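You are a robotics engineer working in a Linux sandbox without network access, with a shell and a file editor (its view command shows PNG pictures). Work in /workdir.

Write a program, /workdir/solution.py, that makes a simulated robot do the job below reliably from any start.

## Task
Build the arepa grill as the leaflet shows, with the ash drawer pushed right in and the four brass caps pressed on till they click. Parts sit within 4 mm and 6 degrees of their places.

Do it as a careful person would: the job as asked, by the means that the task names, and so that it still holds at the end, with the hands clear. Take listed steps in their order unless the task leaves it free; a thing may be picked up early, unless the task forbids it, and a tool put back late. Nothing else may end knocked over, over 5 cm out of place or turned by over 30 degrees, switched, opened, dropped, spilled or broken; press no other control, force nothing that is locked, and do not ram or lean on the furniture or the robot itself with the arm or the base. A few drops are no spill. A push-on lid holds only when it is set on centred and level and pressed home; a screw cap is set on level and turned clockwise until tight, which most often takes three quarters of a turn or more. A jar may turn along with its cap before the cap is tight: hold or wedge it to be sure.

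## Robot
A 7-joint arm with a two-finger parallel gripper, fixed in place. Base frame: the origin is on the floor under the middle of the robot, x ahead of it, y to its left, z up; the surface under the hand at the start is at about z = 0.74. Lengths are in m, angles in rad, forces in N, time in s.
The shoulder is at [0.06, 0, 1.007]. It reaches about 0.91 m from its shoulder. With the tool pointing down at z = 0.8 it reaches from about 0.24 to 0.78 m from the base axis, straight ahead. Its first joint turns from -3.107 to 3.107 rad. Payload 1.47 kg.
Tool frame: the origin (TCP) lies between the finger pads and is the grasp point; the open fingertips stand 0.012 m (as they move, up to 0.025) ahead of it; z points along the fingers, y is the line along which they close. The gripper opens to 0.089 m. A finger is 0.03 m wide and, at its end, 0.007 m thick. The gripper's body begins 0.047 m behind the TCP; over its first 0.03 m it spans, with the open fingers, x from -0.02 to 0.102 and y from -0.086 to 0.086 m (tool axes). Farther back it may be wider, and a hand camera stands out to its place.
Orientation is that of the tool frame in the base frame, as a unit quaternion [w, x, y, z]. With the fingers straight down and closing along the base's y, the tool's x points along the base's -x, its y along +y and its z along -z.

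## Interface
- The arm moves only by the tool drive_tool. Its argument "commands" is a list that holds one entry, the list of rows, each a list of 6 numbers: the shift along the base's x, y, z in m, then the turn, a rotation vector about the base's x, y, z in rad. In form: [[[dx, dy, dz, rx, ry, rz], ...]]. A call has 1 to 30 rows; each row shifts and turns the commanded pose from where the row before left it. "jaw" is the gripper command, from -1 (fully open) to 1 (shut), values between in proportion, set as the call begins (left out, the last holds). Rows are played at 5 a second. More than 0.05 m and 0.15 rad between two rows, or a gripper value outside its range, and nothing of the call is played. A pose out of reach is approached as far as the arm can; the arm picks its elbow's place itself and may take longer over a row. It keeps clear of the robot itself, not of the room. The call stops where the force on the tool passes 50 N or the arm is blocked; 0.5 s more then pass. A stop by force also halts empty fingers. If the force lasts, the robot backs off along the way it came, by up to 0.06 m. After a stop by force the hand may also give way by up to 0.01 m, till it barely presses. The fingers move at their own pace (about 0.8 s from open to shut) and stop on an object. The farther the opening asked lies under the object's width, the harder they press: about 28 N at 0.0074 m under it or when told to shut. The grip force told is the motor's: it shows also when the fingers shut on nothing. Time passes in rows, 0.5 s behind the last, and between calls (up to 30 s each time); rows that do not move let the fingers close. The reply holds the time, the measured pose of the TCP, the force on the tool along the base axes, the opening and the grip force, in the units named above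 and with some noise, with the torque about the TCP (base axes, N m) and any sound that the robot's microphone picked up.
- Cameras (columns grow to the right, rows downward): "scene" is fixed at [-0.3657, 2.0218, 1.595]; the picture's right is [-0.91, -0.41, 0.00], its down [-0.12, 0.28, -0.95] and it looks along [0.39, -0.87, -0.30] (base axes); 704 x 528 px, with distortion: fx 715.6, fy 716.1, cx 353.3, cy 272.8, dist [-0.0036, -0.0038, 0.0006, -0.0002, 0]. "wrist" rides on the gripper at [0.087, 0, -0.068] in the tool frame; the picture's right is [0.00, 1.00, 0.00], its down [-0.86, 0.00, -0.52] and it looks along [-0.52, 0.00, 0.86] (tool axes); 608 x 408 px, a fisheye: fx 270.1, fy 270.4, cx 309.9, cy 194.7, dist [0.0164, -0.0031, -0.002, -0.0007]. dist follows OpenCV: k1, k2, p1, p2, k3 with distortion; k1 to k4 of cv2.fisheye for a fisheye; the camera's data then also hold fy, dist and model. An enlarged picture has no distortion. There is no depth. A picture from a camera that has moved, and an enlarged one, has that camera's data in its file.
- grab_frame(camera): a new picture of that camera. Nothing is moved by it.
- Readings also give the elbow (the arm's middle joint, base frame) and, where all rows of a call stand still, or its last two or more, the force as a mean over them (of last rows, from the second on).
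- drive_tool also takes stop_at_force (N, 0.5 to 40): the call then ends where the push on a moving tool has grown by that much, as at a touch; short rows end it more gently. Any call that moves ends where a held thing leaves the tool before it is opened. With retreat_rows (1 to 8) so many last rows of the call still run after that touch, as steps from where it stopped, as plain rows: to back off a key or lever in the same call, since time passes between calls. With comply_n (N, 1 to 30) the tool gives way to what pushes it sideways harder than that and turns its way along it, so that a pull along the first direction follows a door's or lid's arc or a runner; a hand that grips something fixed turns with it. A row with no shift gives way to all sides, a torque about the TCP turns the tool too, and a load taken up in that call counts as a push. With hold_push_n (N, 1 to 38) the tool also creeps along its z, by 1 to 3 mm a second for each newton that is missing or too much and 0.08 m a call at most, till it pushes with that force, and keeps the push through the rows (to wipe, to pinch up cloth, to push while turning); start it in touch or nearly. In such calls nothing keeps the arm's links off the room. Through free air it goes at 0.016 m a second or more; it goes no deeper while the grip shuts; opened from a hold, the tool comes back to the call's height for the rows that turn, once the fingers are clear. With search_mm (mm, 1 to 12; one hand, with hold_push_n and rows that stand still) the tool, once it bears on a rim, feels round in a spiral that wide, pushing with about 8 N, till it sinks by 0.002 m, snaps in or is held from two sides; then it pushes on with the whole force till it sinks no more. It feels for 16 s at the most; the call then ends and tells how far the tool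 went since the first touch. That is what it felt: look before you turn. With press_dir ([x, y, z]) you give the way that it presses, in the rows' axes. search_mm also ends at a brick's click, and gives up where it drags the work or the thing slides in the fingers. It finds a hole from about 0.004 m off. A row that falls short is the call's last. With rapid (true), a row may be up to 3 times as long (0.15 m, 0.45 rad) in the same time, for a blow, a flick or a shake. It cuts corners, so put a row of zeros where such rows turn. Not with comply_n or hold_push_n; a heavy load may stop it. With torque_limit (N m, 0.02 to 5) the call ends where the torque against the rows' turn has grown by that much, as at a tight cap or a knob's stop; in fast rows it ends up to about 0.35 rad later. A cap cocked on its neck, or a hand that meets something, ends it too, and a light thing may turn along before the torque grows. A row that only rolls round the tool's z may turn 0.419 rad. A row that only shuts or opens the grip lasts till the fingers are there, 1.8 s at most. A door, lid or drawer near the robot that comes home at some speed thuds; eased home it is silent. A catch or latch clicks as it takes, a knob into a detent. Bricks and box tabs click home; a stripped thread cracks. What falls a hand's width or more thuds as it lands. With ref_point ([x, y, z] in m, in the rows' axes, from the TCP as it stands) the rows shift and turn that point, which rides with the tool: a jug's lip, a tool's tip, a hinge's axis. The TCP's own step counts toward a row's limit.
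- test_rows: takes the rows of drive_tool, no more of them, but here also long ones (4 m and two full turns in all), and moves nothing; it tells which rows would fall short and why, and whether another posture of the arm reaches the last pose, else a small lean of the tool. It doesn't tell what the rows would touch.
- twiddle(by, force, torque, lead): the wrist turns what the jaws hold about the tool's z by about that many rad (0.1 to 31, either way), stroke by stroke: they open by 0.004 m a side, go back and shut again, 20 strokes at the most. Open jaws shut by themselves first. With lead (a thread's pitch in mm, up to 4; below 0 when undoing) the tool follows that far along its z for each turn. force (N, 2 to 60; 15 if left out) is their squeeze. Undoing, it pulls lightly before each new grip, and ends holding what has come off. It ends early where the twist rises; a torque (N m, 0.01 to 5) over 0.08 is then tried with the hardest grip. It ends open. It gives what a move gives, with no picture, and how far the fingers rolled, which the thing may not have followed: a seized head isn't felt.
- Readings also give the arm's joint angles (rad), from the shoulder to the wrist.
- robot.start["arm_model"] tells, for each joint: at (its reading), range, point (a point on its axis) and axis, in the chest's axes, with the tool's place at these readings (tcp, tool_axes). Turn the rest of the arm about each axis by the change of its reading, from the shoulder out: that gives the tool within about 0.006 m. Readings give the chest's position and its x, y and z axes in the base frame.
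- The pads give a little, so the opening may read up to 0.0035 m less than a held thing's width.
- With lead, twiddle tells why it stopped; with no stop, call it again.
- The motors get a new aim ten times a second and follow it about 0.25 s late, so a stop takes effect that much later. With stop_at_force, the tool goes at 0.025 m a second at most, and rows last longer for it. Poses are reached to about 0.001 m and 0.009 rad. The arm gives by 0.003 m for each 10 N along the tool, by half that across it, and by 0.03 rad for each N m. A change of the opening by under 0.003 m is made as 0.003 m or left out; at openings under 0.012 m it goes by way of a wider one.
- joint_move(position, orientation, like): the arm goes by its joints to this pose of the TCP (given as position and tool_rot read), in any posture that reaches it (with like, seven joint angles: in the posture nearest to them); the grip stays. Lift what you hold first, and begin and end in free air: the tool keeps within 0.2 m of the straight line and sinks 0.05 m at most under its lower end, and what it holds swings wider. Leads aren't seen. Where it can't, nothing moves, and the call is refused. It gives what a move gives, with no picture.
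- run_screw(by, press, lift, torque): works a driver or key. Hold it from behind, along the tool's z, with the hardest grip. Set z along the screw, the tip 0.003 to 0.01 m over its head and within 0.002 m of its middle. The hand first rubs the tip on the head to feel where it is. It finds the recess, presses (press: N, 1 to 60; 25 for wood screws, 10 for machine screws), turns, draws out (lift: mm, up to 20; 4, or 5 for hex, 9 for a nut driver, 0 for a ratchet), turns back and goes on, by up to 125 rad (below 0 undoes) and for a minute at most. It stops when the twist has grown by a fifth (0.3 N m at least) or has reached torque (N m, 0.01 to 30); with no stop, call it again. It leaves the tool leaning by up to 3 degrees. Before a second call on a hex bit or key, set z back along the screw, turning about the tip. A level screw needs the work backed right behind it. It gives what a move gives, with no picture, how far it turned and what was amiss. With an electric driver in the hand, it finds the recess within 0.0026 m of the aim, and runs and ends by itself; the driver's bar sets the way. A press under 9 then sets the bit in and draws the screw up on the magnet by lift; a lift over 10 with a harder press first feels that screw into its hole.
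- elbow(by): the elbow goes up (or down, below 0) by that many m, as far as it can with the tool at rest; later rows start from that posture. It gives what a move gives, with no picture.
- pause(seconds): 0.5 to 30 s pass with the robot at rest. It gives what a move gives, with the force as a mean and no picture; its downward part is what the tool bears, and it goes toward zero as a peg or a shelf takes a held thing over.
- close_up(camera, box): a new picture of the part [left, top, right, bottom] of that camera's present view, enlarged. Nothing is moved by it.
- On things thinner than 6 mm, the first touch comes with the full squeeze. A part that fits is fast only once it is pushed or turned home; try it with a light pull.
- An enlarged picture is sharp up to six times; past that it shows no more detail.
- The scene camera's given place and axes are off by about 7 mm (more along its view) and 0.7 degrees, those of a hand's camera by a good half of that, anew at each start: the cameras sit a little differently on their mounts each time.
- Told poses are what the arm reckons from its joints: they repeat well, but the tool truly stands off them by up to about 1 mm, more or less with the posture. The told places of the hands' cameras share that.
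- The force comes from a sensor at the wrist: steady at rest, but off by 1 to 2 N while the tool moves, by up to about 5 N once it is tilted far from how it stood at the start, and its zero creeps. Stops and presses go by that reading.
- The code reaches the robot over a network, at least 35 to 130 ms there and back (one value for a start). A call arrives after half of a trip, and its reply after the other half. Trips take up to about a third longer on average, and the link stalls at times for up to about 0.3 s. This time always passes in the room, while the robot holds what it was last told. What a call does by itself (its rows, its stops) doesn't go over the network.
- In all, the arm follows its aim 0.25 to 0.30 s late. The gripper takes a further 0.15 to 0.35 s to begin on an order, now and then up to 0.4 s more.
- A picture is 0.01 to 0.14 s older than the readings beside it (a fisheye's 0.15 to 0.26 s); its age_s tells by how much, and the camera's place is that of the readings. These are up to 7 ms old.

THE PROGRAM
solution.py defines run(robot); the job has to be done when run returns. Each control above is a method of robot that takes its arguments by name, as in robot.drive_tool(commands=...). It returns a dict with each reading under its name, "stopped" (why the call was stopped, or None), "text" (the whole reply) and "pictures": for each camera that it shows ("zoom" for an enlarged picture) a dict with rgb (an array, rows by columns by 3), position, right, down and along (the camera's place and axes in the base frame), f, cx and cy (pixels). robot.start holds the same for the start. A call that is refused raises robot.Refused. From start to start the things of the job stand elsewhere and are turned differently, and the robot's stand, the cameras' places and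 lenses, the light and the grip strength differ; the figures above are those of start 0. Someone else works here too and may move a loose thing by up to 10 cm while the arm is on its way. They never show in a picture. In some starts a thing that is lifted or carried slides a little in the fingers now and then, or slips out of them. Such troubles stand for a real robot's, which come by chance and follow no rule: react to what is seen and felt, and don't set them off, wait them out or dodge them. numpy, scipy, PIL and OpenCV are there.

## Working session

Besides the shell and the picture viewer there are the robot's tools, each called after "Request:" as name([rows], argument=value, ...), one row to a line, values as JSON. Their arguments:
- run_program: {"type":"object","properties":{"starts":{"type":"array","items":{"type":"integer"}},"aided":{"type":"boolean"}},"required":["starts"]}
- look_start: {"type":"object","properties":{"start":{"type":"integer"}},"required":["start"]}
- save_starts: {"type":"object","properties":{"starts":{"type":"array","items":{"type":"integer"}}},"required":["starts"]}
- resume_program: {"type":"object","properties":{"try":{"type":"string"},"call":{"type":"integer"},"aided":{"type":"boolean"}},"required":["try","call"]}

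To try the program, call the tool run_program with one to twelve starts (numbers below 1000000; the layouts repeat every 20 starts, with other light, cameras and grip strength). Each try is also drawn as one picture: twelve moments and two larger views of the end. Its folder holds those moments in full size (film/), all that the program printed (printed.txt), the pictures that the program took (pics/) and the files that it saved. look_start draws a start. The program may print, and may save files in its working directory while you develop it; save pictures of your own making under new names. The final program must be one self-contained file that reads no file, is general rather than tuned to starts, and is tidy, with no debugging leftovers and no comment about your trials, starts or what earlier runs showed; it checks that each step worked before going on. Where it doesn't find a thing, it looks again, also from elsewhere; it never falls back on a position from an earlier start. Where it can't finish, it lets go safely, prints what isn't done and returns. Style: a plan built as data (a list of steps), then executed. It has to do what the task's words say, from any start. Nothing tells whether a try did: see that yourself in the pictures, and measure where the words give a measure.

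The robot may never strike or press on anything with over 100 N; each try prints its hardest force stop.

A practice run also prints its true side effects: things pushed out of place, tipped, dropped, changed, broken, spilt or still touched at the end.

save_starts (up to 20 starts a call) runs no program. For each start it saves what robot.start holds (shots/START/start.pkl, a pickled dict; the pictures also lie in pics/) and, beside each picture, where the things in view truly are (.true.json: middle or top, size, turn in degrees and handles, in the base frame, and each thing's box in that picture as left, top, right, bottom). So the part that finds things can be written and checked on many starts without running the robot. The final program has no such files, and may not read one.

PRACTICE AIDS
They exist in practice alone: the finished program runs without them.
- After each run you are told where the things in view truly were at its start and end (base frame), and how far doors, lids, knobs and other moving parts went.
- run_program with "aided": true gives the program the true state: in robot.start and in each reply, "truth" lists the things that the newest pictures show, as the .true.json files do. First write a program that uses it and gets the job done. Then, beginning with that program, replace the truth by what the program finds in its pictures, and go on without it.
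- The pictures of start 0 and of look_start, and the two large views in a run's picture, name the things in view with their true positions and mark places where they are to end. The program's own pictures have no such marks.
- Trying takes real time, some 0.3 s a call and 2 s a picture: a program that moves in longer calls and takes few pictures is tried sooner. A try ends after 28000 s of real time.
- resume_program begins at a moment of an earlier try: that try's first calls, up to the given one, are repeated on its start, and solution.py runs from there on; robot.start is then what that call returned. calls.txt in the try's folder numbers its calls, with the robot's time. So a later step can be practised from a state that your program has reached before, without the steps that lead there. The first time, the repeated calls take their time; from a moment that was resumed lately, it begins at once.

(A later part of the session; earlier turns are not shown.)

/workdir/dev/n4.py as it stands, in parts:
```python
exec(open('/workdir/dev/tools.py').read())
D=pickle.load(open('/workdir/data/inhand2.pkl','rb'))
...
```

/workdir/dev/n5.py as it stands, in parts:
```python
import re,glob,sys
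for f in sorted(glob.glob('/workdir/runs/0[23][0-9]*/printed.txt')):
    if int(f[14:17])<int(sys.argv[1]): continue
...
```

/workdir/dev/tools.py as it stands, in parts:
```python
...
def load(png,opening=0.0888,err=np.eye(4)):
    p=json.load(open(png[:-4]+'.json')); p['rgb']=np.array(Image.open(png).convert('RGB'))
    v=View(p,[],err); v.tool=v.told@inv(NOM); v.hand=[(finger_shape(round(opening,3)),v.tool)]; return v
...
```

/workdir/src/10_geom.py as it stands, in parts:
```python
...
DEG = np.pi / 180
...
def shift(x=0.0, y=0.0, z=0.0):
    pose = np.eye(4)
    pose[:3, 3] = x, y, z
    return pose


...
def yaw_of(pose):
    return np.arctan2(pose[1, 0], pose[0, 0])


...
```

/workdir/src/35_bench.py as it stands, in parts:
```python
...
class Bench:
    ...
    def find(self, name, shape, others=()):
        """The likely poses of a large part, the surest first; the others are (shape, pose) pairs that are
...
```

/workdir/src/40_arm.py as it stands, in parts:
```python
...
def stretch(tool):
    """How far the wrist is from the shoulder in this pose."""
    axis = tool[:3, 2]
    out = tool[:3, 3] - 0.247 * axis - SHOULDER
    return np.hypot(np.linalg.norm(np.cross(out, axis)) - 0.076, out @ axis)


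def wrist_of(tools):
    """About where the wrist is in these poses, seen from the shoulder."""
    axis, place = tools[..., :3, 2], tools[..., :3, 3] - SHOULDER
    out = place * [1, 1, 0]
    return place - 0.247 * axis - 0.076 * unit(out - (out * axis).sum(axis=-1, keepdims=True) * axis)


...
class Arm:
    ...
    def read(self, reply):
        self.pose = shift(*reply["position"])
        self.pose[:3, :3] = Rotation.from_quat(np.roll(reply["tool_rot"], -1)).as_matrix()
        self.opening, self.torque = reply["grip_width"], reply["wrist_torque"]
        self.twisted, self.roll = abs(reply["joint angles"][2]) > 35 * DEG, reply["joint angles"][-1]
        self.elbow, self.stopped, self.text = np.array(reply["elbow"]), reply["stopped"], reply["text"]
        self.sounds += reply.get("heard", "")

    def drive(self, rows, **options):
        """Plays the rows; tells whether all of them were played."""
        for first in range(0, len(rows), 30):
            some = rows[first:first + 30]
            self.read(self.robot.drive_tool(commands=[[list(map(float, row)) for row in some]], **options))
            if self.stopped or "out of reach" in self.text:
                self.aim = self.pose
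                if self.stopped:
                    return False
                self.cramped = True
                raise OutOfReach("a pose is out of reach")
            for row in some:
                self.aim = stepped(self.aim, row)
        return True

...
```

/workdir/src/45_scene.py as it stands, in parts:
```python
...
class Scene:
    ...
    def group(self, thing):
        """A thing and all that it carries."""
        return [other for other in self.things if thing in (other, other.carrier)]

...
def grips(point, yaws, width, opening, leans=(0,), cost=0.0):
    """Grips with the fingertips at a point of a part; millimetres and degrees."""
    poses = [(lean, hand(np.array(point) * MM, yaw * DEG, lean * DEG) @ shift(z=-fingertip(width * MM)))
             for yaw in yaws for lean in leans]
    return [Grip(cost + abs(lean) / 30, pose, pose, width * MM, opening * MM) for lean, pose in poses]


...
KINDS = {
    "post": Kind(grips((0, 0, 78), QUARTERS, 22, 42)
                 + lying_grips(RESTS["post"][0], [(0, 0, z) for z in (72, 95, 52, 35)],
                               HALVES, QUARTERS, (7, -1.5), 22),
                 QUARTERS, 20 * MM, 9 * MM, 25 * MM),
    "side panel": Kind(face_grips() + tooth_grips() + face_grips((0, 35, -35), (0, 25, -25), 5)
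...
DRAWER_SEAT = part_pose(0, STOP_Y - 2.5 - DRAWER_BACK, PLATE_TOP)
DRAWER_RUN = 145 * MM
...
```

View /workdir/pics/m.png

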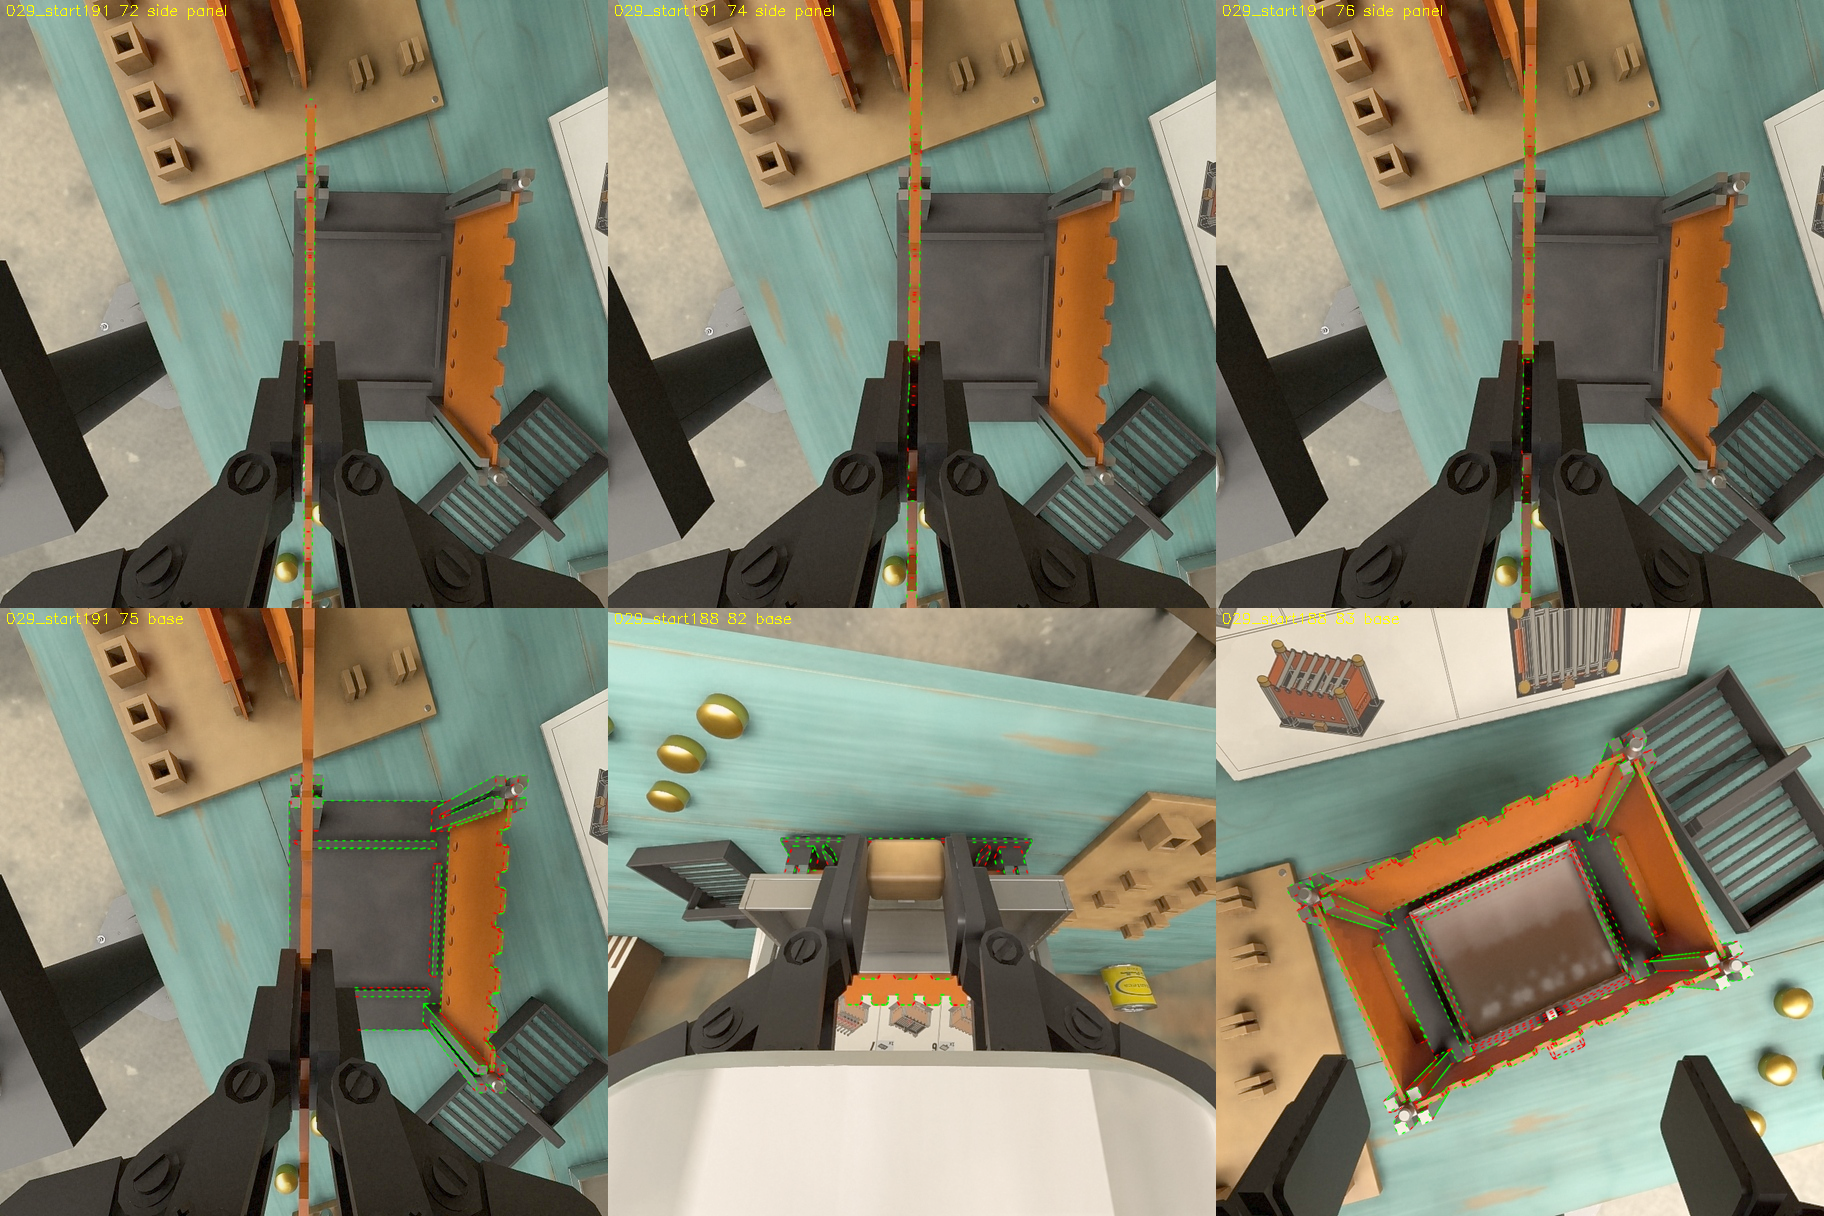

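```bash
cd /workdir && head -30 dev/tools.py | cut -c1-200; cat > /tmp/s1.py <<'E'
exec(open('/workdir/dev/tools.py').read())
import glob,re
rows=[]
for d in sorted(glob.glob('/workdir/runs/0[12][0-9]_*')):
    if int(d.split('/')[-1][:3])<19: continue
    try: txt=open(d+'/printed.txt').read()
    except: continue
    m=re.search(r'== drawer 1 of 1 c(\d+)',txt)
    if not m: continue
    try: st=pickle.load(open(d+f'/state_{int(m.group(1)):04d}.pkl','rb'))
    except Exception as e: continue
    base=[p for n,p,c in st['things'] if n=='base'][0]
    seg=txt[m.start():]; seg=seg[:seg.find('== grate')] if '== grate' in seg else seg
    g=KINDS['drawer'].grips[0].pose
    e=lambda out,z: base@shift(y=-out,z=z)@DRAWER_SEAT@g
    el=re.findall(r'elbow c\d+ [\d.]+s \[([^\]]*)\]',seg)
    sb=re.findall(r'base sup \S+ d\[(\S+) (\S+)',seg)
    rows.append((stretch(e(DRAWER_RUN,.06)),stretch(e(.155,.1)),stretch(e(.155,.03)),np.linalg.norm(wrist_of(e(.155,.03))),d.split('/')[-1],yaw_of(base)/DEG,base[:2,3].round(3),seg.count('a pose is out'),el[:1],sb[:1],re.findall(r'push short (\S+)',seg)[:1]))
for r in sorted(rows,key=lambda r:r[3]): print('%.3f %.3f %.3f %.3f %s %.0f'%r[:6],*r[6:])
E
OMP_NUM_THREADS=1 python /tmp/s1.py | cut -c1-170
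```

```text
import glob,json,pickle,sys
from PIL import Image
for _f in sorted(glob.glob('/workdir/src/*.py')): exec(open(_f).read())
np.set_printoptions(precision=4,suppress=True,linewidth=160)
NOM=shift(0.0868,0,-0.0671); NOM[:3,:3]=np.array([[0,1,0],[-.8561,0,-.5169],[-.5169,0,.8561]]).T
def load(png,opening=0.0888,err=np.eye(4)):
    p=json.load(open(png[:-4]+'.json')); p['rgb']=np.array(Image.open(png).convert('RGB'))
    v=View(p,[],err); v.tool=v.told@inv(NOM); v.hand=[(finger_shape(round(opening,3)),v.tool)]; return v
def V(p,T,o,err=np.eye(4)):
    v=View(p,[(finger_shape(round(o,3)),T)],err); v.tool=T; return v
def draw(view,things,others=(),k=1.5,crop=None):
    im=(255*(view.rgb/255.)**0.7).astype(np.uint8); im=cv2.resize(im,None,fx=k,fy=k,interpolation=cv2.INTER_CUBIC)
    for i,(s,p) in enumerate(things):
        t=Trace(view,s,p,list(others)+[x for j,x in enumerate(things) if j!=i])
        if not len(t.local): continue
        sure,place=t.scan(5); b=(sure*(np.abs(place)<1.5)).max(axis=1)
        for u,bb,tg in zip(t.pixels,b,t.tangent):
            a=((u+.5)*k-.5)
            cv2.line(im,tuple(np.rint((a-tg*1.5)*16).astype(int)),tuple(np.rint((a+tg*1.5)*16).astype(int)),(0,255,0) if bb>.25 else (255,0,0),1,cv2.LINE_AA,4)
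    return im
def sheet(ims,cols,out='pics/m.png'):
    h=max(i.shape[0] for i in ims);w=max(i.shape[1] for i in ims)
    o=np.zeros((h*((len(ims)+cols-1)//cols),w*cols,3),np.uint8)
    for n,i in enumerate(ims): o[n//cols*h:n//cols*h+i.shape[0],n%cols*w:n%cols*w+i.shape[1]]=i
    Image.fromarray(o).save(out)
def pfit(build,dims,free,poses,views,pspread,err=np.eye(4),espread=np.zeros(6),perview=np.zeros(6),blurs=(4,4,3,3,2,2,1.5,1,1,.8),others=(),which=None):
    """parametric fit. poses: list of object poses; which: list of (view idx,pose idx)"""
    dims=dict(dims); poses=[p.copy() for p in poses]; pv=np.zeros((len(views),6))
    which=which or [(i,j) for i in range(len(views)) for j in range(len(poses))]
    for blur in blurs:
0.171 0.181 0.157 0.158 019_start99 -70 [0.578 0.025] 0 [] [('0.1', '0.6')] ['0.3']
0.171 0.182 0.157 0.159 028_start174 -77 [ 0.564 -0.064] 0 [] [('1.7', '1.0')] ['1.1']
0.172 0.182 0.158 0.159 019_start94 -78 [ 0.567 -0.065] 0 [] [('1.9', '0.4')] ['0.2']
0.173 0.182 0.159 0.160 029_start187 -86 [ 0.575 -0.114] 0 [] [('-0.4', '1.1')] ['0.8']
0.174 0.185 0.160 0.161 029_start194 -76 [ 0.565 -0.06 ] 0 [] [('0.3', '-0.7')] ['0.1']
0.176 0.185 0.161 0.163 028_start178 -76 [ 0.585 -0.031] 0 [] [('-0.7', '-0.2')] ['-0.3']
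0.177 0.187 0.163 0.164 029_start185 -80 [ 0.579 -0.076] 1 ['-73 -55 44 167 59 61 99'] [('0.9', '0.9')] ['1.3']
0.177 0.187 0.163 0.164 029_start193 -76 [ 0.581 -0.037] 2 ['-74 -57 48 165 62 64 96'] [('0.1', '-1.2')] ['-0.5']
0.170 0.191 0.161 0.165 029_start186 -51 [0.448 0.016] 0 ['-80 -50 28 167 42 69 60'] [('0.7', '0.1')] ['-0.4']
0.178 0.188 0.165 0.166 024_start164 -72 [ 0.572 -0.027] 0 ['-9 -43 -23 171 -5 37 137'] [('-3.7', '-0.1')] ['-1.3']
0.179 0.188 0.165 0.166 028_start173 -74 [ 0.581 -0.028] 1 ['-74 -56 48 165 62 63 94'] [('0.2', '2.1')] ['1.4']
0.178 0.190 0.165 0.167 024_start163 -70 [ 0.559 -0.028] 0 [] [('0.5', '0.1')] ['1.2']
0.181 0.192 0.169 0.170 019_start103 -71 [ 0.57  -0.033] 0 [] [('-0.3', '-0.8')] ['-1.5']
0.176 0.196 0.167 0.170 024_start166 -50 [0.453 0.02 ] 0 ['-25 -48 -28 169 -3 54 97'] [('-0.1', '-3.7')] ['-3.3']
0.183 0.192 0.169 0.170 024_start167 -84 [ 0.575 -0.118] 0 ['-25 63 -41 66 59 59 104'] [('-2.7', '0.7')] ['0.5']
0.182 0.194 0.170 0.172 029_start188 -81 [ 0.539 -0.134] 0 ['-76 -45 32 166 48 55 91'] [('0.6', '3.8')] ['4.4']
0.185 0.195 0.172 0.174 029_start192 -78 [ 0.571 -0.089] 0 [] [('-1.0', '-0.2')] ['-2.2']
0.186 0.198 0.174 0.176 028_start180 -113 [0.552 0.025] 0 [] [('-0.5', '-0.2')] ['0.5']
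0.187 0.198 0.175 0.177 028_start183 -71 [ 0.566 -0.047] 0 ['-13 -40 -24 168 -1 39 129'] [('0.5', '0.8')] ['1.2']
0.189 0.198 0.176 0.177 024_start160 -67 [0.585 0.017] 0 [] [('-0.2', '-1.1')] ['-1.1']
0.189 0.199 0.177 0.178 028_start175 -103 [0.575 0.078] 0 ['4 -42 36 168 16 37 -144'] [('1.4', '-3.7')] ['-4.0']
0.191 0.200 0.178 0.179 029_start191 -109 [0.587 0.014] 0 ['-5 -42 36 168 18 37 -148'] [('-1.4', '0.6')] ['0.9']
0.192 0.201 0.179 0.180 019_start92 -79 [ 0.58  -0.092] 0 [] [('2.3', '0.6')] ['2.0']
0.193 0.202 0.180 0.181 029_start189 -110 [0.584 0.017] 0 [] [('0.7', '1.2')] ['1.4']
0.192 0.203 0.180 0.182 029_start184 -67 [ 0.565 -0.024] 0 ['-10 -40 -26 168 -3 38 128'] [('1.6', '-1.4')] ['-0.8']
0.194 0.203 0.181 0.182 019_start98 -72 [ 0.589 -0.027] 0 [] [('1.5', '-0.6')] ['-0.6']
0.193 0.204 0.181 0.182 028_start179 -111 [0.573 0.031] 0 ['4 -41 32 167 10 38 -136'] [('3.4', '0.3')] ['0.6']
0.196 0.204 0.183 0.184 019_start93 -112 [ 0.604 -0.033] 0 [] [('2.4', '-0.8')] ['-1.5']
0.194 0.205 0.182 0.184 028_start182 -74 [ 0.567 -0.078] 0 ['78 68 -122 160 70 83 76'] [('0.2', '-1.2')] ['-1.3']
0.196 0.206 0.184 0.185 029_start190 -104 [0.577 0.082] 0 [] [('-2.3', '1.0')] ['2.1']
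0.196 0.208 0.185 0.187 019_start100 -116 [0.555 0.022] 0 [] [('0.9', '-2.2')] ['-2.1']
0.199 0.208 0.186 0.188 019_start95 -103 [0.591 0.074] 0 ['3 -39 33 167 12 35 -144'] [('-1.4', '0.4')] ['-0.1']
0.193 0.212 0.185 0.188 019_start96 -54 [ 0.458 -0.028] 0 [] [('0.1', '-0.3')] ['-1.0']
0.194 0.212 0.186 0.189 028_start176 -54 [ 0.465 -0.025] 0 [] [('0.2', '-2.0')] ['-1.5']
0.202 0.212 0.190 0.191 028_start172 -74 [ 0.572 -0.084] 0 [] [('0.6', '2.1')] ['2.4']
0.207 0.217 0.196 0.197 024_start161 -72 [ 0.576 -0.074] 0 ['-9 -36 -30 165 -5 36 130'] [('0.9', '0.6')] ['0.5']
0.212 0.223 0.201 0.203 024_start162 -70 [ 0.567 -0.079] 0 ['73 63 -120 157 70 81 70'] [('-1.9', '-2.4')] ['-1.2']
0.224 0.233 0.213 0.214 024_start165 -71 [ 0.581 -0.087] 0 [] [('-0.0', '-1.2')] ['-1.2']
0.230 0.239 0.220 0.221 029_start195 -112 [0.587 0.067] 0 ['-6 -35 46 160 16 37 -134'] [('-3.5', '-0.6')] ['-0.2']
0.256 0.268 0.248 0.250 019_start97 -52 [ 0.553 -0.021] 0 [] [('-0.2', '-0.4')] ['0.2']
0.269 0.279 0.261 0.262 024_start169 -49 [0.581 0.022] 0 [] [('0.2', '1.0')] ['0.1']
0.325 0.338 0.321 0.323 024_start170 -24 [0.525 0.083] 0 [] [('2.8', '-1.5')] ['-1.5']
0.399 0.409 0.396 0.396 028_start181 -39 [ 0.58  -0.092] 0 [] [('-0.4', '-1.1')] ['-1.2']
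0.422 0.434 0.421 0.421 028_start177 -23 [ 0.574 -0.005] 0 [] [('0.8', '-0.2')] ['0.3']
0.443 0.454 0.441 0.442 019_start101 -30 [ 0.577 -0.09 ] 0 [] [('-2.2', '0.8')] ['0.2']
```

```bash
cd /workdir && cat > /tmp/s2.py <<'E'
import glob,re
n=0
for d in sorted(glob.glob('/workdir/runs/0[12][0-9]_*')):
    if int(d.split('/')[-1][:3])<14: continue
    try: L=open(d+'/printed.txt').read().splitlines()
    except: continue
    if any('HARNESS' in l for l in L): continue
    for i,l in enumerate(L):
        m=re.search(r'(s\d+) c\d+ (side|end) panel \(held\) sup (\S+).* d\[(.*?)\]\[(.*?)\]',l)
        if not m: continue
        n+=1
        v=list(map(float,m.group(4).split())); r=list(map(float,m.group(5).split()))
        out=next((x for x in L[i+1:] if 'let go' in x or re.match(r'[a-z]',x)),'')
        if max(map(abs,v))>4 or abs(r[1])>1.5 or 'let go' not in out:
            print(d.split('/')[-1],m.group(1),m.group(2),m.group(3),v,r,'=>','ok' if 'let go' in out else out.split(': ')[-1][-30:])
print(n)
E
python /tmp/s2.py | cut -c1-170
```

```text
014_start29 s72 side 0.70>0.69>0.68/97 [0.1, -0.6, -1.7] [-0.5, 0.1, 0.4] => the side panel did not go down
014_start29 s74 side 0.48>0.52>0.48/94 [0.7, -0.2, -0.2] [-0.8, 0.1, 0.2] => the side panel did not go down
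014_start29 s76 side 0.44>0.53>0.54/79 [-1.9, -2.0, 5.4] [0.1, -1.6, 0.2] => the side panel did not go down
014_start29 s78 side 0.44>0.49>0.47/73 [-5.0, 0.1, -1.7] [0.1, -2.3, 0.1] => nel is not seen in the fingers
014_start38 s69 side 0.75>0.70>0.73/90 [0.9, 0.3, 0.4] [0.4, 0.3, -0.5] => the side panel did not go down
014_start38 s71 side 0.60>0.61>0.70/91 [-3.8, 0.1, -6.9] [0.1, 12.9, -0.1] => the side panel did not go down
014_start38 s73 side 0.58>0.66>0.69/92 [-1.0, 0.4, -3.1] [0.3, 4.0, -0.1] => the side panel did not go down
014_start38 s75 side 0.53>0.63>0.62/91 [-2.5, 0.1, -4.1] [0.0, 5.5, -0.1] => the side panel did not go down
015_start33 s89 side 0.51>0.85>0.85/234 [5.6, 0.4, 1.6] [-0.1, -2.5, 0.5] => ok
015_start35 s63 side 0.46>0.69>0.70/129 [5.2, -0.3, 0.7] [-0.0, -3.4, 0.1] => ok
015_start38 s95 side 0.50>0.84>0.83/226 [4.4, -0.2, 2.3] [0.2, -2.1, 0.2] => ok
018_start83 s57 side 0.60>0.67>0.68/90 [1.4, -0.3, 6.4] [0.3, 4.9, 0.2] => the side panel did not go down
018_start83 s59 side 0.46>0.52>0.55/96 [-1.0, 0.2, -4.8] [0.4, -13.1, 0.8] => the side panel did not go down
018_start83 s61 side 0.43>0.49>0.66/91 [0.4, -0.3, 2.3] [0.4, -18.2, -0.4] => the side panel did not go down
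018_start83 s63 side 0.52>0.57>0.65/92 [0.4, -0.4, 2.1] [0.8, -11.6, 0.4] => the side panel did not go down
019_start98 s94 side 0.51>0.67>0.82/236 [4.9, -0.4, 0.5] [0.0, -2.7, -0.2] => ok
024_start160 s63 side 0.62/92 [0.3, -0.3, -5.6] [0.1, 0.1, -0.1] => ok
024_start160 s64 side 0.52/93 [0.0, -0.5, -7.4] [0.0, -0.0, -0.2] => ok
024_start165 s79 side 0.63/101 [1.0, 0.2, -10.3] [0.1, 0.1, -0.2] => ok
024_start165 s80 side 0.46/105 [0.1, 0.4, -9.2] [-0.2, -0.1, 0.2] => ok
024_start165 s85 side 0.74/101 [-0.0, -0.4, -7.4] [0.1, 0.8, -0.2] => ok
024_start165 s86 side 0.58/110 [-0.1, -0.6, -5.8] [0.0, 0.0, -0.1] => ok
024_start167 s61 side 0.72/99 [1.4, 0.1, -16.0] [0.2, 0.2, -0.5] => ok
024_start167 s62 side 0.39/88 [0.1, 0.0, -9.4] [0.2, -0.2, -0.6] => ok
024_start170 s49 side 0.72/106 [0.2, -0.4, -16.0] [-0.2, 0.4, 0.4] => ok
024_start170 s50 side 0.47/93 [0.2, -0.4, -9.2] [-0.1, -0.4, 0.6] => ok
024_start171 s64 end 0.55>0.55>0.59>0.48/88 [-0.1, 0.1, -0.0] [-0.2, 0.0, 0.8] => the end panel did not go down
024_start171 s65 end 0.57/86 [0.0, 0.1, -9.1] [-0.1, 0.1, 0.8] => the end panel did not go down
024_start171 s66 end 0.70/72 [-0.2, 0.1, 2.3] [-2.5, -0.1, 0.6] => the end panel did not go down
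025_start168 s2 side 0.37>0.52>0.42>0.51/56 [-0.6, -1.2, -15.7] [0.0, 0.0, 1.5] => the side panel did not go down
026_start168 s2 side 0.50>0.50>0.79/224 [-2.1, -0.2, 2.1] [-0.5, 5.3, 2.0] => ok
026_start168 s8 side 0.81/176 [0.1, -0.1, -0.2] [-0.0, -0.0, -0.0] => the arm was stopped on its way
027_start168 s2 side 0.79/188 [-0.0, -0.1, 0.0] [-0.0, -0.0, -0.0] => the arm was stopped on its way
028_start173 s70 side 0.51>0.47>0.85/234 [5.7, -0.0, -1.5] [-0.5, -2.5, 0.1] => ok
028_start178 s73 side 0.49>0.44>0.74/224 [6.6, 0.0, -0.4] [-0.3, -3.2, 0.1] => ok
029_start191 s72 side 0.64>0.76>0.79/103 [0.9, 1.0, 13.2] [0.5, -3.3, -0.2] => the side panel did not go down
029_start191 s74 side 0.80/102 [0.9, 0.3, -0.1] [0.0, 0.1, -0.0] => the side panel did not go down
029_start191 s76 side 0.78/105 [0.3, 1.4, -0.1] [0.2, 0.1, -0.2] => the side panel did not go down
029_start191 s81 side 0.82/202 [-0.9, -0.6, 0.4] [-2.1, 1.6, -0.1] => ok
029_start192 s45 side 0.61>0.59>0.76/233 [1.5, 0.0, 2.0] [1.3, -4.3, -0.1] => ok
029_start195 s84 side 0.57>0.78/134 [3.2, 0.0, -0.1] [-0.6, -2.6, 0.0] => ok
359
```

```bash
cd /workdir && ls && wc -l src/*.py && cat mk.sh && cat dev/ed.py
```

```text
__pycache__
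data
dev
mk.sh
mont.py
pics
runs
shots
show.py
solution.py
src
start0
   179 src/10_geom.py
   145 src/20_models.py
   221 src/30_vision.py
   151 src/35_bench.py
   239 src/37_search.py
   205 src/40_arm.py
   537 src/45_scene.py
   752 src/50_job.py
  2429 total
#!/bin/sh
# ./mk.sh -> dev build with logging; ./mk.sh final -> clean build
cd /workdir; if [ "$1" = final ]; then cat src/*.py > solution.py; else cat src/*.py dev/spy.py $1 > solution.py; fi; python -m py_compile solution.py
def sub(f,a,b,n=1):
    f={'G':'src/10_geom.py','M':'src/20_models.py','V':'src/30_vision.py','B':'src/35_bench.py','F':'src/37_search.py','A':'src/40_arm.py','S':'src/45_scene.py','J':'src/50_job.py','spy':'dev/spy.py'}.get(f,f)
    s=open('/workdir/'+f).read(); assert s.count(a)>=1,(f,a); assert n==0 or s.count(a)==1,('ambiguous',f,a)
    open('/workdir/'+f,'w').write(s.replace(a,b))
def cut(f,a,b,new):
    p='/workdir/'+{'G':'src/10_geom.py','M':'src/20_models.py','V':'src/30_vision.py','B':'src/35_bench.py','F':'src/37_search.py','F':'src/37_search.py','A':'src/40_arm.py','S':'src/45_scene.py','J':'src/50_job.py','spy':'dev/spy.py'}.get(f,f)
    s=open(p).read(); i=s.index(a); j=s.index(b,i+1) if b else len(s); open(p,'w').write(s[:i]+new+s[j:])
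```

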